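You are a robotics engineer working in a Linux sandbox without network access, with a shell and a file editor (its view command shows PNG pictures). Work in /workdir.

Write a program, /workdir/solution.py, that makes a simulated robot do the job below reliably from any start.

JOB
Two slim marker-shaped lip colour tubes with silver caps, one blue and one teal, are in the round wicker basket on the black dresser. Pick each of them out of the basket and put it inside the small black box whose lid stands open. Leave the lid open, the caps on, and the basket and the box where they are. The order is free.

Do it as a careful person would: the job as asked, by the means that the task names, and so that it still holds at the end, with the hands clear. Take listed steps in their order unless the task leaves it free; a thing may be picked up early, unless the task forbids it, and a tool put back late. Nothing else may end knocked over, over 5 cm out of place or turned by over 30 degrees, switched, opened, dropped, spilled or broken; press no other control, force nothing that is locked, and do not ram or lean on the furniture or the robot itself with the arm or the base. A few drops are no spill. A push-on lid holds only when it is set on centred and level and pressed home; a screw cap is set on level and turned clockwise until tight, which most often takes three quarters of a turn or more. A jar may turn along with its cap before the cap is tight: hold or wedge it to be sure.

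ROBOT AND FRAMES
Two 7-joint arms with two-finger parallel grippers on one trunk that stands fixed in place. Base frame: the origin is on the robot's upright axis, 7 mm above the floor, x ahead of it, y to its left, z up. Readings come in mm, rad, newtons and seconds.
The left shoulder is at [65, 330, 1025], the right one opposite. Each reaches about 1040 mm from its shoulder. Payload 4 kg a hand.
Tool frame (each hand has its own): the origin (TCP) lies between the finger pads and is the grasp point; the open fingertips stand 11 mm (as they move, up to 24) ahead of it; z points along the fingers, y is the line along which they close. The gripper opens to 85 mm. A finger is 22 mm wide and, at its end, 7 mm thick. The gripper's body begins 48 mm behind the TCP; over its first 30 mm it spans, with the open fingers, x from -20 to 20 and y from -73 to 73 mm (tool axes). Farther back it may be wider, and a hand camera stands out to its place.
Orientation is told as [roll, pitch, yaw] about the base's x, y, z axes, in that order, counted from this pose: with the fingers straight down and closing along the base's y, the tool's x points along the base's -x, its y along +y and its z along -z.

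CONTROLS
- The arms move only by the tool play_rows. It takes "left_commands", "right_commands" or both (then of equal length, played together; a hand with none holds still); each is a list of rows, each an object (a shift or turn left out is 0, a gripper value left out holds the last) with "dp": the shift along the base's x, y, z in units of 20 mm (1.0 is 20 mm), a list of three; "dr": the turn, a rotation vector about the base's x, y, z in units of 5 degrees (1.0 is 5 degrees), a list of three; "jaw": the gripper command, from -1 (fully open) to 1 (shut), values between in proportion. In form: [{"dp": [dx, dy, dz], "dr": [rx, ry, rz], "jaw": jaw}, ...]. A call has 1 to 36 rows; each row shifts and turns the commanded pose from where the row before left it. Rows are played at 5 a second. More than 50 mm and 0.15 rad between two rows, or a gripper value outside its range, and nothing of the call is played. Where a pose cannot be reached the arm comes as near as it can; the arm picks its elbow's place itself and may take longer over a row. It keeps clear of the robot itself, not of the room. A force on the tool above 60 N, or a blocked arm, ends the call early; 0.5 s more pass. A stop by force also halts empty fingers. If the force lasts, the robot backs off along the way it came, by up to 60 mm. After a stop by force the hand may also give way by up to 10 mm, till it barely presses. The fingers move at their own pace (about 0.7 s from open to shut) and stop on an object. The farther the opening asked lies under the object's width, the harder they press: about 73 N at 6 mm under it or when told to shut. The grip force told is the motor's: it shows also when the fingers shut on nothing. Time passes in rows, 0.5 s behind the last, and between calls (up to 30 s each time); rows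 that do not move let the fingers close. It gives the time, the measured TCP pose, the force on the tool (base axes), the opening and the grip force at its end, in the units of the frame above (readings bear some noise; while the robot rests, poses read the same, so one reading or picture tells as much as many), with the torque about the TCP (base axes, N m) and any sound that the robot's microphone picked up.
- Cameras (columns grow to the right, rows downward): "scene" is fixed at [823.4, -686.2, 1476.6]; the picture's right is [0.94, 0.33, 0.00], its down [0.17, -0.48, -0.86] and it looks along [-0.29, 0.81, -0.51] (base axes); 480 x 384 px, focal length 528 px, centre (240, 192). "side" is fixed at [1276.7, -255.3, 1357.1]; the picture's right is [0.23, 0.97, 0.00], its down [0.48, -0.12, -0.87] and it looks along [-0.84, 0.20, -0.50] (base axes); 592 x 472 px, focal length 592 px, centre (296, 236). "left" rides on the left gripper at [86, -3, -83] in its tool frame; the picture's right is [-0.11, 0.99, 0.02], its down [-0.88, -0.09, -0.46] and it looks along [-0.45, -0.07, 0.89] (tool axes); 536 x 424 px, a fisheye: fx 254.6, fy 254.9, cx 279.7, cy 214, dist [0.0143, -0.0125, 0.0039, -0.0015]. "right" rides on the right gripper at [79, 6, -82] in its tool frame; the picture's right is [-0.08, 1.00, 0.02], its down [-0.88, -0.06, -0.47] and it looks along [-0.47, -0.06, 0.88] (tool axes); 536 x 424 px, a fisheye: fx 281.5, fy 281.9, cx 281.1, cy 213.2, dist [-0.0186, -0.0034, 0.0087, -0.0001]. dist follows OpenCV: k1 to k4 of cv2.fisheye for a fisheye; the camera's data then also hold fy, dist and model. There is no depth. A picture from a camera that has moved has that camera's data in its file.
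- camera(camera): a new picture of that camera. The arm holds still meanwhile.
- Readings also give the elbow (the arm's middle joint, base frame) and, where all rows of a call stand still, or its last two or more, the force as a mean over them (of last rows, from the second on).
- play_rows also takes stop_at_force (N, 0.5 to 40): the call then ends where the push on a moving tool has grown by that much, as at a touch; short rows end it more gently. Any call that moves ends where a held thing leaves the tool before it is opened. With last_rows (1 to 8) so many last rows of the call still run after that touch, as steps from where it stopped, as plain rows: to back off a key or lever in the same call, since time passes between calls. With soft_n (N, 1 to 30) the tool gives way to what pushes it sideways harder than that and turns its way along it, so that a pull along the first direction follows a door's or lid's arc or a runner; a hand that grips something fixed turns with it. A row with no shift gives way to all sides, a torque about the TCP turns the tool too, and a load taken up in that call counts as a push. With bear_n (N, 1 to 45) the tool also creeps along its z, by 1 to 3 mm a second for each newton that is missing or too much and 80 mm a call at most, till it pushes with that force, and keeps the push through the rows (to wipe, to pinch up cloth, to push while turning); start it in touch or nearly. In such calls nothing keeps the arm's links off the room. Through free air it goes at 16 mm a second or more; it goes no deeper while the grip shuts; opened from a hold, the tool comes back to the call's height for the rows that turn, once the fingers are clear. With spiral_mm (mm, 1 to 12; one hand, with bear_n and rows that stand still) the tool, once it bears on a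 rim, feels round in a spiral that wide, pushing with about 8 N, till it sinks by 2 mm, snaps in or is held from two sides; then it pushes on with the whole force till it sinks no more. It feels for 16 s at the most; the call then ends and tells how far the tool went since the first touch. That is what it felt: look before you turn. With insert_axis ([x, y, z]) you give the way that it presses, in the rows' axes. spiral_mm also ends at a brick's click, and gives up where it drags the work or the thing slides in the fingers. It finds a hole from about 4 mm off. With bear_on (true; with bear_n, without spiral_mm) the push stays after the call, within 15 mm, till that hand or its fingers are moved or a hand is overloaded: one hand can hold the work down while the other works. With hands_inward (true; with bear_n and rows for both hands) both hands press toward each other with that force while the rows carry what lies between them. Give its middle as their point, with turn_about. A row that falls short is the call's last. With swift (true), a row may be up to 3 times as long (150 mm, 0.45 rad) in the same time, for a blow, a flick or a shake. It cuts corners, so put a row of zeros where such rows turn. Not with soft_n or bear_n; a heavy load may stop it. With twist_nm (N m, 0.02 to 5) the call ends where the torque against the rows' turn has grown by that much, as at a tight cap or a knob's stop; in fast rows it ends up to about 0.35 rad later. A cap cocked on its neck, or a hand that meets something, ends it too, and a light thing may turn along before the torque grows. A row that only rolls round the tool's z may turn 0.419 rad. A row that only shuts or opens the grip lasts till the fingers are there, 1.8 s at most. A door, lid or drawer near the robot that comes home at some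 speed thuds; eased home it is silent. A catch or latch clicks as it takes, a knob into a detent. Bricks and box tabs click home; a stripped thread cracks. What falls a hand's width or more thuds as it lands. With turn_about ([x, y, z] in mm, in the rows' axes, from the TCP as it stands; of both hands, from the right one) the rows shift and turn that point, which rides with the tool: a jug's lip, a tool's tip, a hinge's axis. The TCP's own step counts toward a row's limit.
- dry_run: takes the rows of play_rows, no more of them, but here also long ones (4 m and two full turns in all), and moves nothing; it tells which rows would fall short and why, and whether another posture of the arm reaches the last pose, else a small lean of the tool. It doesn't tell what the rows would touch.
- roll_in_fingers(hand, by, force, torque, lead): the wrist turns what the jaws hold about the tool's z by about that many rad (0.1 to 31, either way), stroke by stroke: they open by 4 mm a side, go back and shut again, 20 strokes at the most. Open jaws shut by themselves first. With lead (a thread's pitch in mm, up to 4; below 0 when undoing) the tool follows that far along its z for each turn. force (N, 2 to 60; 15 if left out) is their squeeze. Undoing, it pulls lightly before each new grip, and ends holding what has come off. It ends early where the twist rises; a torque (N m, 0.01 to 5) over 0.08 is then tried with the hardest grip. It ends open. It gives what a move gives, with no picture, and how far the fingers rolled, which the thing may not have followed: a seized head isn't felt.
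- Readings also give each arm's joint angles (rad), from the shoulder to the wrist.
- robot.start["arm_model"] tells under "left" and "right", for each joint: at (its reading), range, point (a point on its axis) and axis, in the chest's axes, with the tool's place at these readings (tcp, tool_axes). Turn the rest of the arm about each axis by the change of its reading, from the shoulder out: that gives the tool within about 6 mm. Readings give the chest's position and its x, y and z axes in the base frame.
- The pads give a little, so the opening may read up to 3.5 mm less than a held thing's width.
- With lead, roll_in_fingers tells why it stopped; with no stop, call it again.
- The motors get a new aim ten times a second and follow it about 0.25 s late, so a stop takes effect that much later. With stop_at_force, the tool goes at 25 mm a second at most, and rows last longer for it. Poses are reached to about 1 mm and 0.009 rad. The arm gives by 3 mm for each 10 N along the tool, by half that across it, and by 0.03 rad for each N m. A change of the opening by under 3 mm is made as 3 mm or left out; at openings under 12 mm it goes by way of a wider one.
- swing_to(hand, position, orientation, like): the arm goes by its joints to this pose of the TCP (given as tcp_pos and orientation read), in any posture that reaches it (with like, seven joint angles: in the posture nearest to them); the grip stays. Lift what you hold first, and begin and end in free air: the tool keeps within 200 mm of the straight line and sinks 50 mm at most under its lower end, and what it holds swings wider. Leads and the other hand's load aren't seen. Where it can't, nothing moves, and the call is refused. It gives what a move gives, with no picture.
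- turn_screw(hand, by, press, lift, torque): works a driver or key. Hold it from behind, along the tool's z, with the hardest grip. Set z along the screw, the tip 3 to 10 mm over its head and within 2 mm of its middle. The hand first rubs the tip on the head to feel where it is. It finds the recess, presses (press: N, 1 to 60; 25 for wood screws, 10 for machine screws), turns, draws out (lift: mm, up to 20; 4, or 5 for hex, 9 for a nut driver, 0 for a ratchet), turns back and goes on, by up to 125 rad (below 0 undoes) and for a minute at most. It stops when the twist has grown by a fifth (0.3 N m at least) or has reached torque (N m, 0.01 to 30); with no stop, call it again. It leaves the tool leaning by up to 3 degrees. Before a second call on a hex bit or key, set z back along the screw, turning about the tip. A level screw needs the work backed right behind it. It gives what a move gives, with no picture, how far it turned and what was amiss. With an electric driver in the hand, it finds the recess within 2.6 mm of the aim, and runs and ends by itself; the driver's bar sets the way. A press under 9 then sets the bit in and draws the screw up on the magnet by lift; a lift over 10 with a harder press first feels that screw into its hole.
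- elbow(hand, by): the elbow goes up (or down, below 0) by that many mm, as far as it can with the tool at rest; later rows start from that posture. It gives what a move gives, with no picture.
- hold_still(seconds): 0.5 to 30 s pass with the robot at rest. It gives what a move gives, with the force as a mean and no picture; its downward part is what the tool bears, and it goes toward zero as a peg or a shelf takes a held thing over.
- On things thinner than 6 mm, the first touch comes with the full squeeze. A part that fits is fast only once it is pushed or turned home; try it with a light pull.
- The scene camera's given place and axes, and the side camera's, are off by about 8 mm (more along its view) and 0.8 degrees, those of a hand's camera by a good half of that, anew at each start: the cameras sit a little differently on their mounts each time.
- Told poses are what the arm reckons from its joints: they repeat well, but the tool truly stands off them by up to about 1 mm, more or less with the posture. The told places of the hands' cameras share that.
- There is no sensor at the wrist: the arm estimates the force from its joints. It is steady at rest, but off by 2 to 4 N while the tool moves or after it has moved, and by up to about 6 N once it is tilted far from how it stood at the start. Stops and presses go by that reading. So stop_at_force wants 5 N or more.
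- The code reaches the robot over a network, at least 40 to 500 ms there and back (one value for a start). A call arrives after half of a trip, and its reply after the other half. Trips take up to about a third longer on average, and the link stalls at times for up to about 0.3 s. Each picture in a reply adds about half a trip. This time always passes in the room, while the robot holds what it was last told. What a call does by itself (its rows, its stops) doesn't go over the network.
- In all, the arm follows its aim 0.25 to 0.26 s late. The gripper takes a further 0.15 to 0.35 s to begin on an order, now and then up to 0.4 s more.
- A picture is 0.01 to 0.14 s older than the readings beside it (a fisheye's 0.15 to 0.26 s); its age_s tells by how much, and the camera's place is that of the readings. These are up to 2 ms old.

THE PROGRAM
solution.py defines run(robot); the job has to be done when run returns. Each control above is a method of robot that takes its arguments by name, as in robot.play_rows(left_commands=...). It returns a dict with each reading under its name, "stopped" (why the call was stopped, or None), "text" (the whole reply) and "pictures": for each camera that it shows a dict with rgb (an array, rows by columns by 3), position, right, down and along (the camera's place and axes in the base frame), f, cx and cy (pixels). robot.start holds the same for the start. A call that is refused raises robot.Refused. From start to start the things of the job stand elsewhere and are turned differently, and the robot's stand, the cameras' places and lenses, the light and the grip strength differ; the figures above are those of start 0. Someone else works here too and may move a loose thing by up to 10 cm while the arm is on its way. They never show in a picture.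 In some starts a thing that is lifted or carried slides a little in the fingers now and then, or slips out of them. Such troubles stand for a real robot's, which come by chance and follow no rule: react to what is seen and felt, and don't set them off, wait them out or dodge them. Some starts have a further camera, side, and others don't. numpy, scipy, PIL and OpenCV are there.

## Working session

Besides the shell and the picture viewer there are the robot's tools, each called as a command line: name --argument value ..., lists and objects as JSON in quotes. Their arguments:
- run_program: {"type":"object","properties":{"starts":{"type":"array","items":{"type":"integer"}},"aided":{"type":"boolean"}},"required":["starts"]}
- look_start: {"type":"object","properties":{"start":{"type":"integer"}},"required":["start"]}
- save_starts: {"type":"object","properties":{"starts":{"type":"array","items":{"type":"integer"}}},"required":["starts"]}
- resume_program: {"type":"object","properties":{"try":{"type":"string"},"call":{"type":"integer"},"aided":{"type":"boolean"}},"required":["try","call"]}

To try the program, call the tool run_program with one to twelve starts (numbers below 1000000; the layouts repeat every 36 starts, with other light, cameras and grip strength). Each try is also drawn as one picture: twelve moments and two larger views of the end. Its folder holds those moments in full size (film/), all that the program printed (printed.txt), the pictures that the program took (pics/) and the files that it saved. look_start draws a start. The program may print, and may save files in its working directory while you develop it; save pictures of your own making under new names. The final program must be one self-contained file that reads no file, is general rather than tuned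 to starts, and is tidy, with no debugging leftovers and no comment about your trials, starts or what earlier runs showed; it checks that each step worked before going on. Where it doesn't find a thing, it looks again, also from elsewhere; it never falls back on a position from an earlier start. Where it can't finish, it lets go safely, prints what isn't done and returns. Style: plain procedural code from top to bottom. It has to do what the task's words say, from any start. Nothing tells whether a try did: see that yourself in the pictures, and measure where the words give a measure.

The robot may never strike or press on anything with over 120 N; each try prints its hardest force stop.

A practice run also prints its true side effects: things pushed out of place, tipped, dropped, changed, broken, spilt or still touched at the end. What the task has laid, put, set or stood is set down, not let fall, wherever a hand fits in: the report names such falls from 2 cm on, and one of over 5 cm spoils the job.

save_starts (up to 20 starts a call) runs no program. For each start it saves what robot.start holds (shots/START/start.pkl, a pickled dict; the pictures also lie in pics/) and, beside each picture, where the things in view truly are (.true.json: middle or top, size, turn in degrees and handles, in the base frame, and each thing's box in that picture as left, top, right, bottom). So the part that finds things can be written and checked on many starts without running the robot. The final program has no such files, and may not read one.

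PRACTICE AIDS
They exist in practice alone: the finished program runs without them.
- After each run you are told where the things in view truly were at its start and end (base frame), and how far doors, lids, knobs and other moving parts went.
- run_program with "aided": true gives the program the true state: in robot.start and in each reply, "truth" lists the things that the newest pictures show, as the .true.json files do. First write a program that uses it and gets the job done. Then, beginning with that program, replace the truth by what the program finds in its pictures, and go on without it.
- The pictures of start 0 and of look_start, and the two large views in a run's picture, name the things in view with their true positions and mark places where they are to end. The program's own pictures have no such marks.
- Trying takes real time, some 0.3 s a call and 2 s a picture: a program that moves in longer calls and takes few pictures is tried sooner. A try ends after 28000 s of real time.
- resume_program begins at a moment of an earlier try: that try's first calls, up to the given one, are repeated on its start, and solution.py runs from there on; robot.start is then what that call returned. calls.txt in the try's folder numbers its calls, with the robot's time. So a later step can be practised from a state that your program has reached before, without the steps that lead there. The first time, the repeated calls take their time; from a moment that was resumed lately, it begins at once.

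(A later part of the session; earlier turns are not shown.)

run_program --starts '[1,2,4,5,6,7,8,9,10,11,16,19]' --aided true

```text
start 1: the program ran to its end; ended at 84 s after 71 calls; force stops 0; side effects: none; picture: runs/005_start1/film.png
truly, at the start (base frame, mm): lip gloss middle [649.0, 220.0, 905.0], turned -40.0 degrees; bangle box top [846.0, 31.0, 868.0], turned -117.0 degrees; lip gloss middle [688.0, 188.0, 905.0], turned -40.0 degrees; pedestal fan head middle [507.0, 426.0, 1171.0], turned to 0.2 degrees (shut 0.0, open -22.0); pedestal fan blades middle [507.0, 432.0, 1172.0], turned to -0.0 degrees (shut 0.0, open 360.0); lip gloss cap middle [688.0, 188.0, 949.0], turned -40.0 degrees; lip gloss cap middle [649.0, 220.0, 949.0], turned -40.0 degrees; pedestal fan swing knob middle [503.0, 587.0, 1277.0], slid to -0.0 (shut 0.0, open 12.0); pedestal fan neck middle [491.0, 561.0, 1053.0], turned to 0.0 degrees (shut 0.0, open -75.0); wicker basket middle [669.0, 204.0, 912.0], turned -40.0 degrees
truly, at the end (base frame, mm): lip gloss middle [843.0, 65.0, 904.0], turned -58.0 degrees; bangle box top [846.0, 31.0, 868.0], turned -117.0 degrees; lip gloss middle [815.0, 16.0, 904.0], turned -55.0 degrees; lip gloss cap middle [815.0, 16.0, 948.0], turned -55.0 degrees; bangle box lid middle [906.0, 0.0, 960.0], turned to 98.7 degrees (shut 0.0, open 110.0); lip gloss cap middle [843.0, 65.0, 948.0], turned -58.0 degrees; bangle box middle [846.0, 31.0, 891.0], turned -117.0 degrees; talc bottle cap middle [1009.0, 68.0, 985.0], turned -45.0 degrees; talc bottle middle [1009.0, 68.0, 925.0], turned -45.0 degrees; face wash tube middle [968.0, 162.0, 957.0], turned -26.0 degrees; make-up pouch middle [847.0, 206.0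, 939.0]; cold cream jar lid middle [1047.0, -52.0, 917.0], turned -33.0 degrees; pedestal fan head middle [507.0, 426.0, 1171.0], turned to 0.2 degrees (shut 0.0, open -22.0); cold cream jar middle [1047.0, -52.0, 892.0], turned -33.0 degrees; pedestal fan blades middle [507.0, 432.0, 1172.0], turned to -0.0 degrees (shut 0.0, open 360.0); perfume bottle cap middle [1102.0, 58.0, 984.0], turned -38.0 degrees
truly, parts that move: pedestal fan head turns from 0 (shut) to -22 (open) degrees: 0.2 at the start, 0.2 to 0.2 on the way, 0.2 at the end; pedestal fan blades turns from 0 (shut) to 360 (open) degrees: -0 at the start, -0 to -0 on the way, -0 at the end; pedestal fan swing knob slides from 0 (shut) to 12 (open) mm: -0 at the start, -0 to -0 on the way, -0 at the end; pedestal fan neck turns from 0 (shut) to -75 (open) degrees: 0 at the start, 0 to 0 on the way, 0 at the end; bangle box lid turns from 0 (shut) to 110 (open) degrees: 98.6 at the start, 98.6 to 98.7 on the way, 98.7 at the end; body mist pump slides from 0 (shut) to 5 (open) mm: -0 at the start, -0 to -0 on the way, -0 at the end; pedestal fan speed switch slides from 0 (shut) to 60 (open) mm: 0 at the start, 0 to 0 on the way, 0 at the end
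 [0.0, -3.5, 1.3] o 45.5 0.1 q [ 0.9  0.8  0.4  0.9 -0.4  1.1  0.2]
move 58.6 [ 667.2  170.9 1007.7] err [0.4 0.7 0.1] [ 0.1 -0.5 -0.1]  F [-1.2, -3.7, 0.5] o 45.5 0.1 q [ 0.8  0.9  0.4  0.6 -0.4  1.1  0.1]
move 60.3 [686.5 186.7 958.7] err [-0.3 -0.1  0.3] [-0.1  0.3 -0.1]  F [-1.1, -2.6, 2.0] o 45.5 0.0 q [ 0.8  1.   0.4  0.6 -0.4  1.1  0.1]
jaw 15 62.1 18.0 17.0 [-1.1, -2.6, 1.8] None
move 64.4 [ 686.5  186.7 1103.7] err [ -1.7  -0.1 -49.2] [-0.3  0.2  0.3]  F [0.1, -4.8, 1.3] o 18.0 18.1 q [ 0.7  1.1  0.4  0.  -0.4  1.5  0. ]
  TRUE lip gloss [([843.0, 65.0, 904.0], 0, -58.0, None), ([686.0, 188.0, 1001.0], 0, -41.0, None)]
move 67.1 [ 741.   -19.1 1102.7] err [-0.4  0.2  0.2] [-0.1 -0.2 -0.3]  F [-3.5, -3.3, 0.5] o 18.0 17.8 q [ 0.5  0.8  0.4  0.6 -0.4  1.3  0.1]
  TRUE lip gloss [([843.0, 65.0, 904.0], 0, -58.0, None), ([743.0, -19.0, 1049.0], 0, -55.0, None)]
move 68.8 [ 813.7   14.3 1102.7] err [ 0.5 -0.  -0.7] [0.  0.1 0.1]  F [-3.4, -2.9, 1.2] o 18.0 17.6 q [ 0.5  1.   0.4  0.3 -0.4  1.2  0.1]
  TRUE lip gloss [([843.0, 65.0, 904.0], 0, -58.0, None), ([823.0, 19.0, 1049.0], 9, -55.0, None)]
move 70.5 [ 813.7   14.3 1022.7] err [-0.6 -0.1  0.1] [ 0.  -0.1  0.1]  F [-1.9, -3.5, 0.7] o 18.0 17.4 q [ 0.5  1.   0.4  0.4 -0.4  1.2  0.1]
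  TRUE lip gloss [([843.0, 65.0, 904.0], 0, -58.0, None), ([818.0, 16.0, 969.0], 3, -55.0, None)]
move 72.4 [813.7  14.3 977.7] err [-0.1  0.1  0.5] [0.1 0.4 0.1]  F [-3.0, -3.4, -0.7] o 18.0 17.6 q [ 0.5  1.1  0.4  0.4 -0.4  1.2  0.1]
  TRUE lip gloss [([843.0, 65.0, 904.0], 0, -58.0, None), ([816.0, 15.0, 924.0], 0, -55.0, None)]
move 75.0 [813.7  14.3 951.7] err [-0.2  0.3  6.3] [-0.1 -0.2 -0.3] stopped in row 7 (right hand): the force on the tool changed by as much as was asked; the  F [-2.1, -3.0, 2.4] o 18.0 17.9 q [ 0.5  1.1  0.4  0.4 -0.4  1.2  0.1]
  TRUE lip gloss [([843.0, 65.0, 904.0], 0, -58.0, None), ([815.0, 16.0, 904.0], 0, -55.0, None)]
jaw 30 76.5 30.5 0.2 [-2.2, -3.4, 1.0] None
  TRUE bangle box lid [([906.0, 0.0, 960.0], None, None, 98.7)]
move 78.4 [ 813.4   14.3 1007.4] err [ 0.2 -0.6 -0.2] [ 0.1 -0.1  0.2]  F [-1.7, -1.8, 1.6] o 30.5 0.0 q [ 0.5  1.1  0.4  0.4 -0.4  1.2  0.1]
move 79.8 [ 782.4    1.8 1069. ] err [-0.5  0.6  0.3] [ 0.  -0.1 -0.2]  F [-1.7, -3.3, -0.6] o 30.5 0.0 q [ 0.6  0.7  0.3  1.1 -0.4  0.6  0.2]
jaw 85 82.0 85.2 0.1 [-0.7, -2.6, -0.2] None
move 84.0 [ 810.7  -29.4 1069. ] err [0.  0.2 0.3] [-0.3  0.1  0.2]  F [-1.7, -1.4, 2.7] o 85.2 0.0 q [ 0.1  0.9 -0.1  0.6 -0.5  1.1  1. ]

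start 2: the program ran to its end; ended at 75 s after 71 calls; force stops 0; side effects: none; picture: runs/005_start2/film.png
truly, at the start (base frame, mm): lip gloss middle [515.0, -395.0, 920.0], turned -101.0 degrees; bangle box top [517.0, -615.0, 883.0], turned 179.0 degrees; lip gloss middle [506.0, -444.0, 920.0], turned -101.0 degrees; lip gloss cap middle [506.0, -444.0, 964.0], turned -101.0 degrees; lip gloss cap middle [515.0, -395.0, 964.0], turned -101.0 degrees; wicker basket middle [510.0, -420.0, 926.0], turned -101.0 degrees; bangle box lid middle [516.0, -682.0, 975.0], turned to 98.2 degrees (shut 0.0, open 110.0); bangle box middle [517.0, -615.0, 906.0], turned 179.0 degrees; face wash tube middle [633.0, -647.0, 971.0], turned -113.0 degrees; make-up pouch middle [679.0, -532.0, 954.0]; talc bottle cap middle [597.0, -762.0, 1000.0], turned -99.0 degrees; hair serum bottle cap middle [704.0, -657.0, 1050.0], turned -98.0 degrees; pedestal fan head middle [583.0, -145.0, 1185.0], turned to 0.2 degrees (shut 0.0, open -22.0); pedestal fan blades middle [588.0, -142.0, 1187.0], turned to -0.0 degrees (shut 0.0, open 360.0); face wash tube cap middle [633.0, -647.0, 889.0], turned -113.0 degrees; talc bottle middle [597.0, -762.0, 940.0], turned -99.0 degrees
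truly, at the end (base frame, mm): lip gloss middle [546.0, -595.0, 919.0], turned -124.0 degrees; bangle box top [517.0, -615.0, 883.0], turned 179.0 degrees; lip gloss middle [490.0, -595.0, 919.0], turned -118.0 degrees; lip gloss cap middle [490.0, -595.0, 963.0], turned -118.0 degrees; bangle box lid middle [516.0, -682.0, 975.0], turned to 98.3 degrees (shut 0.0, open 110.0); lip gloss cap middle [546.0, -595.0, 963.0], turned -124.0 degrees; bangle box middle [517.0, -615.0, 906.0], turned 179.0 degrees; talc bottle cap middle [597.0, -762.0, 1000.0], turned -99.0 degrees; face wash tube middle [633.0, -647.0, 971.0], turned -113.0 degrees; talc bottle middle [597.0, -762.0, 940.0], turned -99.0 degrees; hair serum bottle cap middle [704.0, -657.0, 1050.0], turned -98.0 degrees; wicker basket middle [510.0, -420.0, 926.0], turned -101.0 degrees; face wash tube cap middle [633.0, -647.0, 889.0], turned -113.0 degrees; make-up pouch middle [679.0, -532.0, 954.0]; hair serum bottle middle [704.0, -657.0, 965.0], turned -98.0 degrees; body lotion bottle cap middle [697.0, -742.0, 992.0], turned -95.0 degrees
truly, parts that move: bangle box lid turns from 0 (shut) to 110 (open) degrees: 98.2 at the start, 98.2 to 98.3 on the way, 98.3 at the end; pedestal fan head turns from 0 (shut) to -22 (open) degrees: 0.2 at the start, 0.2 to 0.2 on the way, 0.2 at the end; pedestal fan blades turns from 0 (shut) to 360 (open) degrees: -0 at the start, -0 to -0 on the way, -0 at the end; body mist pump slides from 0 (shut) to 5 (open) mm: -0 at the start, -0 to -0 on the way, -0 at the end; pedestal fan neck turns from 0 (shut) to -75 (open) degrees: 0 at the start, 0 to 0 on the way, 0 at the end; pedestal fan swing knob slides from 0 (shut) to 12 (open) mm: -0 at the start,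 -0 to -0 on the way, -0 at the end
 1063.7] err [ 0.6 -0.  -0.2] [0.1 0.3 0.5]  F [0.4, -0.9, 2.2] o 45.2 0.2 q [ 0.7 -0.2  0.8  2.   0.3  0.8 -0.3]
move 52.8 [ 482.4 -438.  1023.6] err [ 0.  -0.3  0.2] [-0.  -0.1 -0.2]  F [0.9, 0.9, 3.3] o 45.2 0.2 q [ 0.7  0.1  1.   2.  -0.1  0.7  0.1]
move 54.3 [ 504.9 -443.7  973.7] err [-0.3  0.  -0.2] [-0.  -0.  -0.2]  F [0.4, 0.8, 4.8] o 45.2 0.1 q [ 0.5  0.2  0.9  2.  -0.4  0.6  0.4]
jaw 15 56.1 18.4 27.8 [0.6, 0.5, 4.9] None
move 58.0 [ 504.9 -443.7 1118.7] err [-0.3  0.1  0.3] [-0.  -0.  -0.2]  F [1.1, 1.7, 0.5] o 18.4 28.8 q [ 0.7  0.   1.   1.7 -0.1  1.   0.1]
  TRUE lip gloss [([546.0, -595.0, 919.0], 0, -124.0, None), ([506.0, -444.0, 1065.0], 0, -100.0, None)]
move 59.8 [ 420.5 -551.6 1117.7] err [ 0.4  0.6 -0.6] [ 0.1 -0.   0.3]  F [1.2, 2.9, 1.7] o 18.4 28.9 q [ 0.6 -0.2  1.1  1.8  0.2  1.  -0.2]
  TRUE lip gloss [([546.0, -595.0, 919.0], 0, -124.0, None), ([422.0, -552.0, 1063.0], 0, -119.0, None)]
move 61.4 [ 488.4 -593.9 1117.7] err [ 0.5 -0.7 -0. ] [-0.2  0.  -0.3]  F [0.3, 0.9, 1.6] o 18.4 27.9 q [ 0.4  0.2  1.2  1.6 -0.4  1.1  0.3]
  TRUE lip gloss [([546.0, -595.0, 919.0], 0, -124.0, None), ([490.0, -596.0, 1064.0], 0, -118.0, None)]
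move 62.8 [ 488.4 -593.9 1037.7] err [-0.6 -0.2 -0.5] [-0.1 -0.1  0.3]  F [1.0, 0.8, 1.8] o 18.4 28.2 q [ 0.3  0.3  1.1  1.8 -0.5  0.8  0.4]
  TRUE lip gloss [([546.0, -595.0, 919.0], 0, -124.0, None), ([489.0, -595.0, 983.0], 0, -119.0, None)]
move 64.1 [ 488.4 -593.9  992.7] err [ 0.2  0.5 -0. ] [ 0.1  0.1 -0.3]  F [-0.5, 1.3, 2.6] o 18.4 28.1 q [ 0.2  0.3  1.   1.9 -0.6  0.7  0.5]
  TRUE lip gloss [([546.0, -595.0, 919.0], 0, -124.0, None), ([490.0, -594.0, 939.0], 0, -118.0, None)]
move 66.4 [ 488.4 -593.9  966.7] err [ 0.1 -0.4  5.8] [0.1 0.1 0.2] stopped in row 7 (right hand): the force on the tool changed by as much as was asked; the  F [1.8, 1.5, 3.1] o 18.4 28.0 q [ 0.2  0.4  1.   1.9 -0.6  0.6  0.6]
  TRUE lip gloss [([546.0, -595.0, 919.0], 0, -124.0, None), ([490.0, -595.0, 919.0], 0, -118.0, None)]
jaw 30 67.7 30.4 0.0 [2.0, 1.5, 2.7] None
move 69.2 [ 488.6 -594.3 1022.4] err [0.2 0.  0. ] [0.1 0.1 0.2]  F [1.2, 1.0, 0.4] o 30.4 0.1 q [ 0.3  0.3  1.1  1.8 -0.5  0.8  0.4]
move 71.3 [ 457.6 -578.  1084. ] err [-0.   0.6  0.2] [ 0.1 -0.1 -0.3]  F [0.3, -0.1, 0.8] o 30.4 0.1 q [ 0.5 -0.2  0.9  2.1  0.5  0.4 -0.5]
jaw 85 73.0 85.2 0.1 [0.4, -0.2, 0.9] None
move 74.8 [ 447.1 -618.7 1084. ] err [ 0.4  0.  -0.5] [-0.2 -0.2 -0.2]  F [0.2, -0.2, -0.1] o 85.2 0.1 q [ 1.  -0.8  1.3  1.9  0.6  0.7  0.3]

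start 4: the program ran to its end; ended at 74 s after 55 calls; force stops 0; side effects: none; picture: runs/005_start4/film.png
truly, at the start (base frame, mm): lip gloss middle [518.0, -375.0, 902.0], turned -80.0 degrees; bangle box top [527.0, -602.0, 865.0], turned -39.0 degrees; lip gloss middle [527.0, -424.0, 902.0], turned -80.0 degrees; lip gloss cap middle [518.0, -375.0, 946.0], turned -80.0 degrees; lip gloss cap middle [527.0, -424.0, 946.0], turned -80.0 degrees; pedestal fan head middle [577.0, -92.0, 1168.0], turned to 0.2 degrees (shut 0.0, open -22.0); pedestal fan blades middle [582.0, -88.0, 1169.0], turned to -0.0 degrees (shut 0.0, open 360.0); wicker basket middle [523.0, -400.0, 909.0], turned -80.0 degrees; bangle box lid middle [572.0, -545.0, 954.0], turned to 107.3 degrees (shut 0.0, open 110.0)
truly, at the end (base frame, mm): lip gloss middle [537.0, -635.0, 901.0], turned -104.0 degrees; bangle box top [527.0, -602.0, 865.0], turned -39.0 degrees; lip gloss middle [507.0, -457.0, 902.0], turned -64.0 degrees; lip gloss cap middle [491.0, -467.0, 942.0], turned -64.0 degrees; wicker basket middle [523.0, -400.0, 909.0], turned -80.0 degrees; bangle box lid middle [572.0, -545.0, 954.0], turned to 107.3 degrees (shut 0.0, open 110.0); lip gloss cap middle [537.0, -635.0, 945.0], turned -104.0 degrees; bangle box middle [527.0, -602.0, 888.0], turned -39.0 degrees; make-up pouch middle [720.0, -461.0, 936.0]; face wash tube middle [668.0, -595.0, 954.0], turned -95.0 degrees; hair serum bottle cap middle [742.0, -578.0, 1033.0], turned -111.0 degrees; face wash tube cap middle [668.0, -595.0, 871.0], turned -95.0 degrees; pedestal fan head middle [577.0, -92.0, 1168.0], turned to 0.2 degrees (shut 0.0, open -22.0); hair serum bottle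 middle [742.0, -578.0, 947.0], turned -111.0 degrees; talc bottle cap middle [638.0, -706.0, 982.0], turned -94.0 degrees; pedestal fan blades middle [582.0, -88.0, 1169.0], turned to -0.0 degrees (shut 0.0, open 360.0)
truly, parts that move: pedestal fan head turns from 0 (shut) to -22 (open) degrees: 0.2 at the start, 0.2 to 0.2 on the way, 0.2 at the end; pedestal fan blades turns from 0 (shut) to 360 (open) degrees: -0 at the start, -0 to -0 on the way, -0 at the end; bangle box lid turns from 0 (shut) to 110 (open) degrees: 107.3 at the start, 107.3 to 107.3 on the way, 107.3 at the end; body mist pump slides from 0 (shut) to 5 (open) mm: -0 at the start, -0 to -0 on the way, -0 at the end
ne)]
move 45.6 [ 535.2 -634.6 1099.7] err [-0.2  0.1 -0.1] [-0.  -0.1 -0.2]  F [0.9, -0.7, -1.8] o 17.6 18.3 q [ 0.   0.4  0.9  1.4 -0.4  1.1  0.4]
  TRUE lip gloss [([536.0, -635.0, 1046.0], 0, -104.0, None), ([527.0, -424.0, 902.0], 0, -80.0, None)]
move 47.5 [ 535.2 -634.6 1019.7] err [ 0.3  0.5 -0. ] [-0.  -0.1  0.3]  F [3.0, -2.0, -0.8] o 17.6 18.1 q [-0.   0.4  0.8  1.6 -0.5  0.8  0.5]
  TRUE lip gloss [([537.0, -634.0, 966.0], 0, -104.0, None), ([527.0, -424.0, 902.0], 0, -80.0, None)]
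move 49.2 [ 535.2 -634.6  974.7] err [-0.3 -0.1 -0.2] [-0.  -0.1  0.3]  F [2.9, -1.2, -0.3] o 17.6 17.8 q [-0.   0.5  0.8  1.7 -0.6  0.7  0.6]
  TRUE lip gloss [([536.0, -635.0, 921.0], 0, -104.0, None), ([527.0, -424.0, 902.0], 0, -80.0, None)]
move 51.9 [ 535.2 -634.6  948.7] err [ 0.5 -0.1  5.8] [-0.1 -0.1 -0.2] stopped in row 7 (right hand): the force on the tool changed by as much as was asked; the  F [2.6, -1.3, 0.8] o 17.6 17.8 q [-0.1  0.5  0.7  1.8 -0.7  0.7  0.6]
  TRUE lip gloss [([537.0, -635.0, 901.0], 0, -104.0, None), ([527.0, -424.0, 902.0], 0, -80.0, None)]
jaw 30 53.7 29.5 0.0 [2.7, -1.4, 0.2] None
move 55.6 [ 535.5 -634.6 1004.6] err [-0.9 -0.1  0.4] [-0.1 -0.1 -0.2]  F [2.7, -1.1, -3.0] o 29.5 0.0 q [-0.   0.4  0.8  1.7 -0.6  0.8  0.5]
move 57.8 [ 466.5 -566.8 1066. ] err [ 0.8  0.1 -0.4] [-0.   0.1 -0.1]  F [4.9, -2.6, -1.9] o 29.5 0.0 q [ 0.3 -0.1  0.8  2.2  0.3  0.3 -0.3]
plan 12.342147902445276 32 0.0 25.0 107.3
move 60.5 [ 457.3 -410.  1045.7] err [-0.3 -0.3 -0.6] [-0.   0.3  0.4]  F [2.1, -2.2, -1.0] o 44.6 0.0 q [ 0.5 -0.1  0.6  2.   0.1  0.7 -0.1]
move 62.8 [ 503.1 -419.2 1005.6] err [-0.4  0.7  0.9] [-0.1  0.2 -0.1]  F [3.3, -2.5, -1.4] o 44.6 0.1 q [ 0.4  0.1  0.7  2.  -0.2  0.6  0.2]
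move 64.8 [ 525.9 -423.8  955.7] err [ 0.8 -0.5 -0.3] [ 0.4 -0.4 -0.1]  F [2.2, -0.5, -0.3] o 44.6 0.1 q [ 0.3  0.3  0.7  2.  -0.4  0.5  0.4]
jaw 15 67.7 17.3 16.4 [3.1, -1.8, -1.0] None
  TRUE lip gloss [([537.0, -635.0, 901.0], 0, -104.0, None), ([527.0, -424.0, 902.0], 1, -80.0, None)]
move 70.5 [ 525.9 -423.8 1100.7] err [-0.5  0.4  0.7] [-0.4 -0.  -0.2] stopped in row 6 (right hand): the held thing left the tool; the commanded pose is now the F [2.5, -1.5, -2.0] o 14.8 0.1 q [ 0.5  0.1  0.7  1.7 -0.1  0.9  0.1]
  TRUE lip gloss [([537.0, -635.0, 901.0], 0, -104.0, None), ([507.0, -457.0, 902.0], 25, -64.0, None)]
move 73.5 [ 448.6 -408.2 1066. ] err [ 1.  -0.2 -1. ] [-0.  -0.2  0.1]  F [3.6, -2.2, -2.0] o 14.8 0.0 q [ 0.2 -0.3  0.3  2.3  0.4  0.3 -0.4]

start 5: the program ran to its end; ended at 41 s after 30 calls; force stops 0; side effects: none; picture: runs/005_start5/film.png
truly, at the start (base frame, mm): lip gloss middle [635.0, 145.0, 909.0], turned -46.0 degrees; bangle box top [832.0, -8.0, 872.0], turned 52.0 degrees; lip gloss middle [670.0, 109.0, 909.0], turned -46.0 degrees; pedestal fan neck middle [487.0, 486.0, 1058.0], turned to 1.8 degrees (shut 0.0, open -75.0); pedestal fan blades middle [501.0, 357.0, 1177.0], turned to 0.0 degrees (shut 0.0, open 360.0); pedestal fan head middle [501.0, 351.0, 1175.0], turned to 0.2 degrees (shut 0.0, open -22.0); pedestal fan speed switch middle [464.0, 453.0, 889.0], slid to 0.0 (shut 0.0, open 60.0)
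truly, at the end (base frame, mm): lip gloss middle [635.0, 145.0, 909.0], turned -46.0 degrees; bangle box top [832.0, -8.0, 872.0], turned 52.0 degrees; lip gloss middle [670.0, 109.0, 909.0], turned -46.0 degrees; lip gloss cap middle [635.0, 145.0, 954.0], turned -46.0 degrees; lip gloss cap middle [670.0, 109.0, 954.0], turned -46.0 degrees; wicker basket middle [652.0, 127.0, 916.0], turned -46.0 degrees; pedestal fan neck middle [487.0, 486.0, 1058.0], turned to 1.8 degrees (shut 0.0, open -75.0); bangle box lid middle [776.0, 34.0, 963.0], turned to 102.6 degrees (shut 0.0, open 110.0); pedestal fan head middle [501.0, 351.0, 1175.0], turned to 0.2 degrees (shut 0.0, open -22.0); pedestal fan blades middle [501.0, 357.0, 1177.0], turned to 0.0 degrees (shut 0.0, open 360.0); pedestal fan speed switch middle [464.0, 453.0, 889.0], slid to 0.0 (shut 0.0, open 60.0); make-up pouch middle [855.0, 194.0, 943.0]; bangle box middle [832.0, -8.0, 896.0], turned 52.0 degrees; body mist bottle middle [912.0, 273.0, 1074.0], turned -43.0 degrees; face wash tube middle [939.0, 29.0, 961.0], turned -12.0 degrees; hair serum bottle cap middle [966.0, 102.0, 1040.0], turned -52.0 degrees
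truly, parts that move: pedestal fan neck turns from 0 (shut) to -75 (open) degrees: 1.8 at the start, 1.8 to 1.8 on the way, 1.8 at the end; pedestal fan blades turns from 0 (shut) to 360 (open) degrees: 0 at the start, 0 to 0 on the way, 0 at the end; pedestal fan head turns from 0 (shut) to -22 (open) degrees: 0.2 at the start, 0.2 to 0.2 on the way, 0.2 at the end; pedestal fan speed switch slides from 0 (shut) to 60 (open) mm: 0 at the start, 0 to 0 on the way, 0 at the end; pedestal fan swing knob slides from 0 (shut) to 12 (open) mm: -0 at the start, -0 to -0 on the way, -0 at the end; bangle box lid turns from 0 (shut) to 110 (open) degrees: 102.6 at the start, 102.6 to 102.6 on the way, 102.6 at the end
  TRUE lip gloss [([635.0, 145.0, 909.0], 0, -46.0, None), ([670.0, 109.0, 909.0], 0, -46.0, None)]
  TRUE bangle box [([832.0, -8.0, 872.0], None, 52.0, None)]
move 12.4 [ 440 -340 1200] err [-0.4 -0.5  0. ] [-0.2  0.1 -0.2]  F [-1.7, -3.3, -2.3] o 85.1 0.1 q [ 0.9 -0.5  1.2  1.9 -0.5  0.9  1.3]
move 17.0 [ 810.6  -41.8 1073. ] err [-0.4 -1.4  0. ] [-0.1 -0.2  0. ]  F [-0.2, -1.8, -0.4] o 85.1 0.0 q [ 3.1 -1.   2.4  0.7  0.1  1.   0.8]
  TRUE bangle box lid [([776.0, 34.0, 963.0], None, None, 102.6)]
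move 19.5 [ 758.2  -38.8 1103. ] err [-0.4 -0.2  0.6] [-0.   0.2 -0.1]  F [-1.5, -1.0, -2.1] o 85.1 0.1 q [ 3.1 -0.6  2.4  1.4  1.1  0.4  0.1]
  TRUE wicker basket [([652.0, 127.0, 916.0], 0, -46.0, None)]
move 24.0 [ 758.2  -38.8 1103. ] err [-0.6  1.   0.2] [ 0.2 -0.  -0. ]  F [-2.0, -1.9, -2.5] o 85.1 0.0 q [ 3.1 -0.6  2.4  1.4  1.1  0.4 -1.7]
move 26.1 [ 792.    -9.8 1073. ] err [-12.3 -11.3  12.2] [-15.7   0.1   5.2]  F [-0.3, -1.3, -2.5] o 85.1 0.0 q [ 3.1 -1.   1.7  1.2  1.7  1.2 -1.3]
move 27.6 [ 557.2   96.7 1073. ] err [146.2 -80.3   8.1] [-10.2  -4.7  12.5]  F [-1.1, -0.9, -2.1] o 85.1 0.1 q [ 3.1 -1.   1.6  1.4  1.7  1.2 -1.4]
move 30.8 [ 639.7   27.8 1073. ] err [ 1.1 -0.5 -0.2] [-0.6  0.2  0.1]  F [0.1, -2.7, -0.2] o 85.1 0.0 q [ 2.9 -1.4  1.1  1.2  1.2  1.3  0.4]
plan 12.187067294986491 32 30.0 39.0 102.6
move 33.4 [ 575.8   96.1 1051.8] err [ 1.6 -2.3  1.1] [-0.1 -0.  -1. ]  F [-0.3, -1.7, -1.5] o 45.2 0.1 q [ 3.1 -0.9  1.6  1.5  1.4  1.1 -0.8]
move 34.5 [ 603.   118.6 1004.5] err [-24.4 -24.9  47.1] [-0.1 -0.1 -1. ]  F [-0.3, -1.0, -1.4] o 45.2 0.1 q [ 3.1 -0.9  1.6  1.5  1.4  1.1 -0.8]
move 35.7 [629.7 140.6 961.8] err [-50.1 -46.2  89. ] [-0.1 -0.1 -1. ]  F [-0.7, -1.8, -1.1] o 45.2 0.0 q [ 3.1 -0.9  1.6  1.5  1.4  1.1 -0.8]
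jaw 15 37.4 15.2 0.2 [-0.7, -1.8, -1.1] None
move 38.6 [ 629.7  140.6 1106.8] err [-48.8 -46.4 -54.2] [-0.1 -0.1 -1. ]  F [-0.7, -1.7, -1.3] o 15.2 0.1 q [ 3.1 -0.9  1.6  1.5  1.4  1.1 -0.8]
move 40.8 [ 573.3   94.  1073. ] err [ 0.2  0.3 -0.7] [-0.1 -0.2  0.2]  F [-1.2, -1.5, -2.3] o 15.2 0.0 q [ 3.  -0.8  1.6  1.6  1.5  1.  -1. ]

start 6: the program crashed; ended at 10 s after 5 calls; force stops 0; side effects: none; picture: runs/005_start6/film.png
truly, at the start (base frame, mm): lip gloss middle [682.0, 67.0, 902.0], turned -33.0 degrees; lip gloss middle [724.0, 39.0, 902.0], turned -33.0 degrees; pedestal fan head middle [575.0, 330.0, 1168.0], turned to 0.2 degrees (shut 0.0, open -22.0); pedestal fan blades middle [575.0, 336.0, 1170.0], turned to -0.0 degrees (shut 0.0, open 360.0); lip gloss cap middle [682.0, 67.0, 947.0], turned -33.0 degrees; pedestal fan neck middle [582.0, 466.0, 1051.0], turned to 0.0 degrees (shut 0.0, open -75.0)
truly, at the end (base frame, mm): lip gloss middle [682.0, 67.0, 902.0], turned -33.0 degrees; lip gloss middle [724.0, 39.0, 902.0], turned -33.0 degrees; pedestal fan head middle [575.0, 330.0, 1168.0], turned to 0.2 degrees (shut 0.0, open -22.0); pedestal fan blades middle [575.0, 336.0, 1170.0], turned to -0.0 degrees (shut 0.0, open 360.0); lip gloss cap middle [682.0, 67.0, 947.0], turned -33.0 degrees; pedestal fan neck middle [582.0, 466.0, 1051.0], turned to 0.0 degrees (shut 0.0, open -75.0); pedestal fan swing knob middle [598.0, 489.0, 1275.0], slid to -0.0 (shut 0.0, open 12.0)
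truly, parts that move: pedestal fan head turns from 0 (shut) to -22 (open) degrees: 0.2 at the start, 0.2 to 0.2 on the way, 0.2 at the end; pedestal fan blades turns from 0 (shut) to 360 (open) degrees: -0 at the start, -0 to -0 on the way, -0 at the end; pedestal fan neck turns from 0 (shut) to -75 (open) degrees: 0 at the start, 0 to 0 on the way, 0 at the end; pedestal fan swing knob slides from 0 (shut) to 12 (open) mm: -0 at the start, -0 to -0 on the way, -0 at the end
  TRUE lip gloss [([682.0, 67.0, 902.0], 0, -33.0, None), ([724.0, 39.0, 902.0], 0, -33.0, None)]
move 9.9 [ 440 -340 1200] err [ 0.8 -0.2  0.2] [ 0.1 -0.4 -0.1]  F [-3.4, 0.7, -1.1] o 85.2 0.1 q [ 0.9 -0.5  1.2  1.9 -0.5  0.9  1.3]
Traceback (most recent call last):
  File "solution.py", line 98, in run
    z0=T['bangle box'][0]['centre'][2]-4
       ~^^^^^^^^^^^^^^
KeyError: 'bangle box'

start 7: the program ran to its end; ended at 39 s after 30 calls; force stops 0; side effects: none; picture: runs/005_start7/film.png
truly, at the start (base frame, mm): lip gloss middle [640.0, 128.0, 911.0], turned -45.0 degrees; bangle box top [872.0, -93.0, 874.0], turned 2.0 degrees; lip gloss middle [676.0, 92.0, 911.0], turned -45.0 degrees; pedestal fan head middle [506.0, 376.0, 1177.0], turned to 0.2 degrees (shut 0.0, open -22.0); pedestal fan blades middle [506.0, 382.0, 1178.0], turned to -0.0 degrees (shut 0.0, open 360.0); lip gloss cap middle [640.0, 128.0, 955.0], turned -45.0 degrees; lip gloss cap middle [676.0, 92.0, 955.0], turned -45.0 degrees; wicker basket middle [658.0, 110.0, 918.0], turned -45.0 degrees; pedestal fan neck middle [504.0, 512.0, 1060.0], turned to 0.0 degrees (shut 0.0, open -75.0); pedestal fan speed switch middle [478.0, 480.0, 890.0], slid to 0.0 (shut 0.0, open 60.0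)
truly, at the end (base frame, mm): 
truly, parts that move: pedestal fan head turns from 0 (shut) to -22 (open) degrees: 0.2 at the start, 0.2 to 0.2 on the way, 0.2 at the end; pedestal fan blades turns from 0 (shut) to 360 (open) degrees: -0 at the start, -0 to -0 on the way, -0 at the end; pedestal fan neck turns from 0 (shut) to -75 (open) degrees: 0 at the start, 0 to 0 on the way, 0 at the end; pedestal fan speed switch slides from 0 (shut) to 60 (open) mm: 0 at the start, 0 to 0 on the way, 0 at the end; pedestal fan swing knob slides from 0 (shut) to 12 (open) mm: -0 at the start, -0 to -0 on the way, -0 at the end
  TRUE lip gloss [([640.0, 128.0, 911.0], 0, -45.0, None), ([676.0, 92.0, 911.0], 0, -45.0, None)]
  TRUE wicker basket [([658.0, 110.0, 918.0], 0, -45.0, None)]
  TRUE bangle box [([872.0, -93.0, 874.0], None, 2.0, None)]
move 10.3 [ 440 -340 1200] err [-0.3  0.3 -0.4] [-0.1  0.   0. ]  F [-1.6, 0.7, -0.1] o 85.3 0.1 q [ 0.9 -0.5  1.1  2.  -0.5  0.9  1.3]
move 14.8 [ 847.  -124.2 1075. ] err [ 0. -1.  2.] [0.  0.1 0.3]  F [-1.9, 1.1, -1.0] o 85.3 0.1 q [ 3.  -1.   2.4  0.6  0.1  1.1  0.8]
move 17.8 [ 795.2 -115.4 1105. ] err [-0.   1.4 -1.9] [ 0.1 -0.5 -0. ]  F [-2.0, 0.7, -0.6] o 85.3 0.1 q [ 3.1 -0.6  2.6  1.4  0.8  0.4  0.3]
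move 21.5 [ 795.2 -115.4 1105. ] err [-0.2 -0.9 -0.8] [0.4 0.2 0.1]  F [-2.0, 1.1, 0.6] o 85.3 0.1 q [ 3.1 -0.6  2.6  1.4  0.8  0.3 -1.5]
move 23.9 [ 832.1  -90.4 1075. ] err [-5.5 -6.3  5.2] [-6.7  0.9  2.5]  F [-1.5, 0.4, -0.2] o 85.3 0.0 q [ 3.1 -1.1  1.7  1.   1.7  1.3 -1.1]
move 26.2 [ 562.    81.9 1075. ] err [106.1 -74.6   1.3] [-2.7 -2.   8.9]  F [-1.5, 0.3, 0.1] o 85.3 0.0 q [ 3.1 -0.9  1.6  1.5  1.8  1.3 -1.4]
move 29.2 [ 643.    11.1 1075. ] err [1.5 0.1 1.2] [ 0.2 -0.4 -0.3]  F [-0.5, 0.5, -0.3] o 85.3 0.0 q [ 2.8 -1.4  1.1  1.2  1.1  1.3  0.4]
plan 12.223539047948407 32 0.0 34.0 98
move 31.6 [ 581.3   81.6 1054.3] err [ 2.6 -4.   0.8] [-0.4  0.8 -1.9]  F [-1.1, 0.4, 0.1] o 45.4 0.0 q [ 3.1 -0.9  1.6  1.4  1.3  1.2 -0.7]
move 32.6 [ 612.1  105.9 1009.9] err [-28.2 -28.   44.5] [-0.5  0.8 -2. ]  F [-2.2, -0.3, 0.2] o 45.4 0.1 q [ 3.1 -0.9  1.6  1.4  1.3  1.2 -0.7]
move 33.8 [636.2 125.  964.3] err [-50.6 -47.5  89.1] [-0.8  0.5 -1.8]  F [-1.6, 0.3, -0.7] o 45.4 0.1 q [ 3.1 -0.9  1.6  1.4  1.3  1.2 -0.7]
jaw 15 35.5 15.1 0.0 [-1.1, 0.8, -0.9] None
move 36.6 [ 636.2  125.  1109.3] err [-48.4 -47.5 -53.7] [-0.8  0.6 -1.8]  F [-0.6, 0.1, -0.2] o 15.1 0.1 q [ 3.1 -0.9  1.6  1.4  1.3  1.2 -0.7]
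move 38.2 [ 577.2   78.4 1075. ] err [-0.3  0.1 -0.8] [-0.2 -0.2 -0. ]  F [-2.3, 0.4, -2.2] o 15.1 0.0 q [ 3.  -0.9  1.6  1.6  1.5  1.  -1. ]

start 8: the program ran to its end; ended at 92 s after 71 calls; force stops 0; side effects: none; picture: runs/005_start8/film.png
truly, at the start (base frame, mm): lip gloss middle [544.0, -334.0, 901.0], turned -83.0 degrees; bangle box top [522.0, -555.0, 864.0], turned -32.0 degrees; lip gloss middle [550.0, -384.0, 901.0], turned -83.0 degrees; pedestal fan head middle [599.0, -64.0, 1167.0], turned to 0.2 degrees (shut 0.0, open -22.0); pedestal fan blades middle [604.0, -60.0, 1168.0], turned to -0.0 degrees (shut 0.0, open 360.0); bangle box lid middle [562.0, -491.0, 951.0], turned to 110.0 degrees (shut 0.0, open 110.0); lip gloss cap middle [550.0, -384.0, 946.0], turned -83.0 degrees; bangle box middle [522.0, -555.0, 888.0], turned -32.0 degrees; lip gloss cap middle [544.0, -334.0, 946.0], turned -83.0 degrees; wicker basket middle [547.0, -359.0, 908.0], turned -83.0 degrees; face wash tube middle [632.0, -606.0, 953.0], turned -32.0 degrees; talc bottle cap middle [646.0, -678.0, 981.0], turned -95.0 degrees; pedestal fan neck middle [692.0, 36.0, 1050.0], turned to 0.0 degrees (shut 0.0, open -75.0); pedestal fan swing knob middle [719.0, 43.0, 1274.0], slid to -0.0 (shut 0.0, open 12.0); face wash tube cap middle [632.0, -606.0, 870.0], turned -32.0 degrees; talc bottle middle [646.0, -678.0, 921.0], turned -95.0 degrees
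truly, at the end (base frame, mm): lip gloss middle [535.0, -587.0, 900.0], turned -103.0 degrees; bangle box top [522.0, -555.0, 864.0], turned -32.0 degrees; lip gloss middle [489.0, -558.0, 900.0], turned -101.0 degrees; lip gloss cap middle [489.0, -558.0, 945.0], turned -101.0 degrees; lip gloss cap middle [535.0, -587.0, 945.0], turned -103.0 degrees; bangle box lid middle [562.0, -491.0, 951.0], turned to 110.0 degrees (shut 0.0, open 110.0); bangle box middle [522.0, -555.0, 888.0], turned -32.0 degrees; face wash tube middle [632.0, -606.0, 953.0], turned -32.0 degrees; pedestal fan head middle [599.0, -64.0, 1167.0], turned to 0.2 degrees (shut 0.0, open -22.0); pedestal fan blades middle [604.0, -60.0, 1168.0], turned to -0.0 degrees (shut 0.0, open 360.0); talc bottle cap middle [646.0, -678.0, 981.0], turned -95.0 degrees; talc bottle middle [646.0, -678.0, 921.0], turned -95.0 degrees; face wash tube cap middle [632.0, -606.0, 870.0], turned -32.0 degrees; wicker basket middle [547.0, -359.0, 908.0], turned -83.0 degrees; cold cream jar lid middle [579.0, -785.0, 913.0], turned -83.0 degrees; hair serum bottle cap middle [754.0, -588.0, 1032.0], turned -124.0 degrees
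truly, parts that move: pedestal fan head turns from 0 (shut) to -22 (open) degrees: 0.2 at the start, 0.2 to 0.2 on the way, 0.2 at the end; pedestal fan blades turns from 0 (shut) to 360 (open) degrees: -0 at the start, -0 to -0 on the way, -0 at the end; bangle box lid turns from 0 (shut) to 110 (open) degrees: 110 at the start, 110 to 110 on the way, 110 at the end; pedestal fan neck turns from 0 (shut) to -75 (open) degrees: 0 at the start, 0 to 0 on the way, 0 at the end; pedestal fan swing knob slides from 0 (shut) to 12 (open) mm: -0 at the start, -0 to -0 on the way, -0 at the end; pedestal fan speed switch slides from 0 (shut) to 60 (open) mm: 0 at the start, 0 to 0 on the way, 0 at the end; body mist pump slides from 0 (shut) to 5 (open) mm: -0 at the start, -0 to -0 on the way, -0 at the end
7] err [0.9 0.7 0.3] [ 0.   0.2 -0.2]  F [0.8, -0.5, 1.9] o 44.8 0.1 q [ 0.6 -0.   0.7  2.   0.   0.7 -0. ]
move 63.8 [ 525.8 -381.3 1004.6] err [ 0.  -0.6 -0.3] [-0.  -0.1 -0.1]  F [-1.3, 1.6, 0.9] o 44.8 0.1 q [ 0.5  0.2  0.7  2.  -0.3  0.6  0.3]
move 65.7 [ 548.9 -383.9  954.7] err [-0.7 -0.2 -0.2] [-0.  -0.1 -0. ]  F [-1.6, 0.8, 1.8] o 44.8 0.1 q [ 0.4  0.3  0.6  2.  -0.4  0.5  0.4]
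jaw 15 67.6 17.7 28.6 [-1.3, 0.5, 1.7] None
move 70.0 [ 548.9 -383.9 1099.7] err [-0.5  0.5  0.3] [-0.1 -0.  -0.1]  F [0.8, 1.6, -1.8] o 17.7 28.5 q [ 0.5  0.1  0.7  1.7 -0.2  0.9  0.1]
  TRUE lip gloss [([535.0, -587.0, 900.0], 0, -103.0, None), ([550.0, -384.0, 1046.0], 0, -81.0, None)]
move 72.7 [ 414.7 -521.6 1098.7] err [ 0.7 -0.6 -0.6] [0.1 0.  0.3]  F [1.1, 2.0, 0.1] o 17.7 28.1 q [ 0.4 -0.2  0.8  1.9  0.2  0.9 -0.1]
  TRUE lip gloss [([535.0, -587.0, 900.0], 0, -103.0, None), ([417.0, -523.0, 1044.0], 0, -101.0, None)]
move 74.8 [ 486.6 -556.6 1098.7] err [ 0.5 -0.2 -0.8] [-0.  -0.  -0.3]  F [-1.9, 1.5, 1.8] o 17.7 28.2 q [ 0.3  0.1  1.   1.7 -0.2  0.9  0.3]
  TRUE lip gloss [([535.0, -587.0, 900.0], 0, -103.0, None), ([488.0, -558.0, 1044.0], 0, -101.0, None)]
move 76.5 [ 486.6 -556.6 1018.7] err [-0.6  0.6  0.5] [-0.  -0.1  0.1]  F [0.1, 0.6, 1.2] o 17.7 28.1 q [ 0.3  0.2  0.9  1.9 -0.4  0.7  0.4]
  TRUE lip gloss [([535.0, -587.0, 900.0], 0, -103.0, None), ([487.0, -557.0, 965.0], 0, -101.0, None)]
move 78.6 [ 486.6 -556.6  973.7] err [ 0.2 -0.6 -0.3] [-0.1 -0.2  0.1]  F [-0.9, 1.1, 2.4] o 17.7 28.3 q [ 0.2  0.3  0.8  2.  -0.5  0.6  0.5]
  TRUE lip gloss [([535.0, -587.0, 900.0], 0, -103.0, None), ([488.0, -558.0, 920.0], 0, -101.0, None)]
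move 81.2 [ 486.6 -556.6  947.7] err [0.6 0.1 6.5] [ 0.3  0.2 -0.2] stopped in row 7 (right hand): the force on the tool changed by as much as was asked; the  F [-1.0, 1.1, 3.6] o 17.7 28.3 q [ 0.1  0.3  0.8  2.  -0.6  0.5  0.6]
  TRUE lip gloss [([535.0, -587.0, 900.0], 0, -103.0, None), ([489.0, -558.0, 900.0], 0, -101.0, None)]
jaw 30 83.0 29.6 0.2 [-0.4, 1.0, 3.1] None
move 84.9 [ 487.2 -556.5 1004.1] err [-0.8  0.8 -0.1] [-0.1  0.1 -0.2]  F [-1.5, 1.3, 1.0] o 29.6 0.1 q [ 0.2  0.2  0.9  1.9 -0.4  0.7  0.4]
move 86.9 [ 459.1 -524.4 1065. ] err [ 0.7 -0.2  0. ] [-0.1  0.1 -0.2]  F [0.3, 0.8, 1.4] o 29.6 0.1 q [ 0.3 -0.2  0.6  2.2  0.5  0.3 -0.4]
jaw 85 89.0 84.7 0.1 [1.0, 1.0, 1.2] None
move 91.5 [ 452.9 -566.  1065. ] err [-0.2  0.3 -0.3] [ 0.1 -0.3  0.1]  F [0.2, 1.7, 1.7] o 84.7 0.1 q [ 1.  -0.7  1.4  2.   0.5  0.6  0.4]

start 9: the program ran to its end; ended at 41 s after 30 calls; force stops 0; side effects: none; picture: runs/005_start9/film.png
truly, at the start (base frame, mm): lip gloss middle [654.0, 106.0, 912.0], turned -51.0 degrees; bangle box top [797.0, -54.0, 875.0], turned -29.0 degrees; lip gloss middle [685.0, 67.0, 912.0], turned -51.0 degrees; pedestal fan head middle [552.0, 340.0, 1178.0], turned to 0.2 degrees (shut 0.0, open -22.0); pedestal fan blades middle [553.0, 346.0, 1179.0], turned to -0.0 degrees (shut 0.0, open 360.0); lip gloss cap middle [654.0, 106.0, 956.0], turned -51.0 degrees; lip gloss cap middle [685.0, 67.0, 956.0], turned -51.0 degrees; pedestal fan neck middle [561.0, 476.0, 1060.0], turned to 0.0 degrees (shut 0.0, open -75.0); wicker basket middle [670.0, 86.0, 919.0], turned -51.0 degrees
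truly, at the end (base frame, mm): 
truly, parts that move: pedestal fan head turns from 0 (shut) to -22 (open) degrees: 0.2 at the start, 0.2 to 0.2 on the way, 0.2 at the end; pedestal fan blades turns from 0 (shut) to 360 (open) degrees: -0 at the start, -0 to -0 on the way, -0 at the end; pedestal fan neck turns from 0 (shut) to -75 (open) degrees: 0 at the start, 0 to 0 on the way, 0 at the end; pedestal fan swing knob slides from 0 (shut) to 12 (open) mm: -0 at the start, -0 to -0 on the way, -0 at the end
  TRUE lip gloss [([654.0, 106.0, 912.0], 0, -51.0, None), ([685.0, 67.0, 912.0], 0, -51.0, None)]
  TRUE wicker basket [([670.0, 86.0, 919.0], 0, -51.0, None)]
  TRUE bangle box [([797.0, -54.0, 875.0], None, -29.0, None)]
move 10.3 [ 440 -340 1200] err [ 0.9 -0.1 -0.2] [ 0.2 -0.2 -0. ]  F [-1.2, -1.8, -0.2] o 85.2 0.0 q [ 0.9 -0.5  1.2  1.9 -0.5  0.9  1.3]
move 14.1 [ 774.4  -87.  1076. ] err [-0.2 -0.  -0.3] [-0.  -0.3 -0.4]  F [-1.0, -0.2, 0.7] o 85.2 0.0 q [ 2.9 -0.8  2.3  1.   0.   0.9  0.8]
move 16.9 [ 722.1  -82.1 1106. ] err [-0.3  0.1 -0.7] [0.  0.5 0.4]  F [-0.7, -3.2, 0.7] o 85.2 0.0 q [ 3.1 -0.4  2.6  1.6  1.   0.3  0.1]
move 20.8 [ 722.1  -82.1 1106. ] err [-0.3  0.2  1.3] [-0.4  0.1  0.2]  F [-0.1, -3.1, 2.2] o 85.2 0.0 q [ 3.1 -0.4  2.6  1.6  0.9  0.3 -1.6]
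move 25.0 [ 757.   -54.4 1076. ] err [ 0.1 -2.1 -0.9] [-0.1  0.2 -0.4]  F [0.1, -4.2, -0.4] o 85.2 0.0 q [ 3.1 -1.   1.6  1.2  1.7  1.4 -1.2]
move 26.3 [ 572.6   61.7 1076. ] err [ 184.3 -118.1   -0.6] [ 0.5 -4.7 13.4]  F [0.1, -4.3, -0.4] o 85.2 0.0 q [ 3.1 -1.   1.6  1.2  1.7  1.4 -1.2]
move 29.9 [ 651.   -11.8 1076. ] err [-0.3  0.4  0.7] [0.1 0.4 0.3]  F [-1.7, 1.1, 0.0] o 85.2 0.0 q [ 2.8 -1.4  1.1  1.2  1.2  1.3  0.4]
plan 12.342147902445276 32 0.0 25.0 98
move 32.6 [ 596.7   63.9 1055.7] err [  7.5 -11.2   2.7] [-3.6  1.9 -6. ]  F [-0.5, -1.3, 0.6] o 45.2 0.0 q [ 3.1 -0.9  1.6  1.3  1.1  1.2 -0.5]
move 33.9 [ 634.3   91.6 1015.6] err [-29.9 -39.1  42.4] [-3.6  1.9 -6.1]  F [-0.5, -1.5, 0.6] o 45.2 0.1 q [ 3.1 -0.9  1.6  1.3  1.1  1.2 -0.5]
move 35.2 [653.1 105.3 965.7] err [-46.8 -53.4  91.8] [-3.6  1.9 -6.1]  F [0.2, -1.7, 1.1] o 45.2 0.0 q [ 3.1 -0.9  1.6  1.3  1.1  1.2 -0.5]
jaw 15 37.1 15.2 0.0 [0.1, -1.2, 1.1] None
move 38.4 [ 653.1  105.3 1110.7] err [-46.9 -53.3 -53.1] [-3.6  1.9 -5.6]  F [0.2, -1.2, 1.1] o 15.2 0.1 q [ 3.1 -0.9  1.7  1.3  1.1  1.2 -0.5]
move 40.5 [ 589.5   58.7 1076. ] err [ 0.7 -0.6 -0.6] [0.  0.1 0. ]  F [-0.1, -2.2, -0.4] o 15.2 0.0 q [ 2.9 -0.8  1.7  1.6  1.4  0.9 -1. ]

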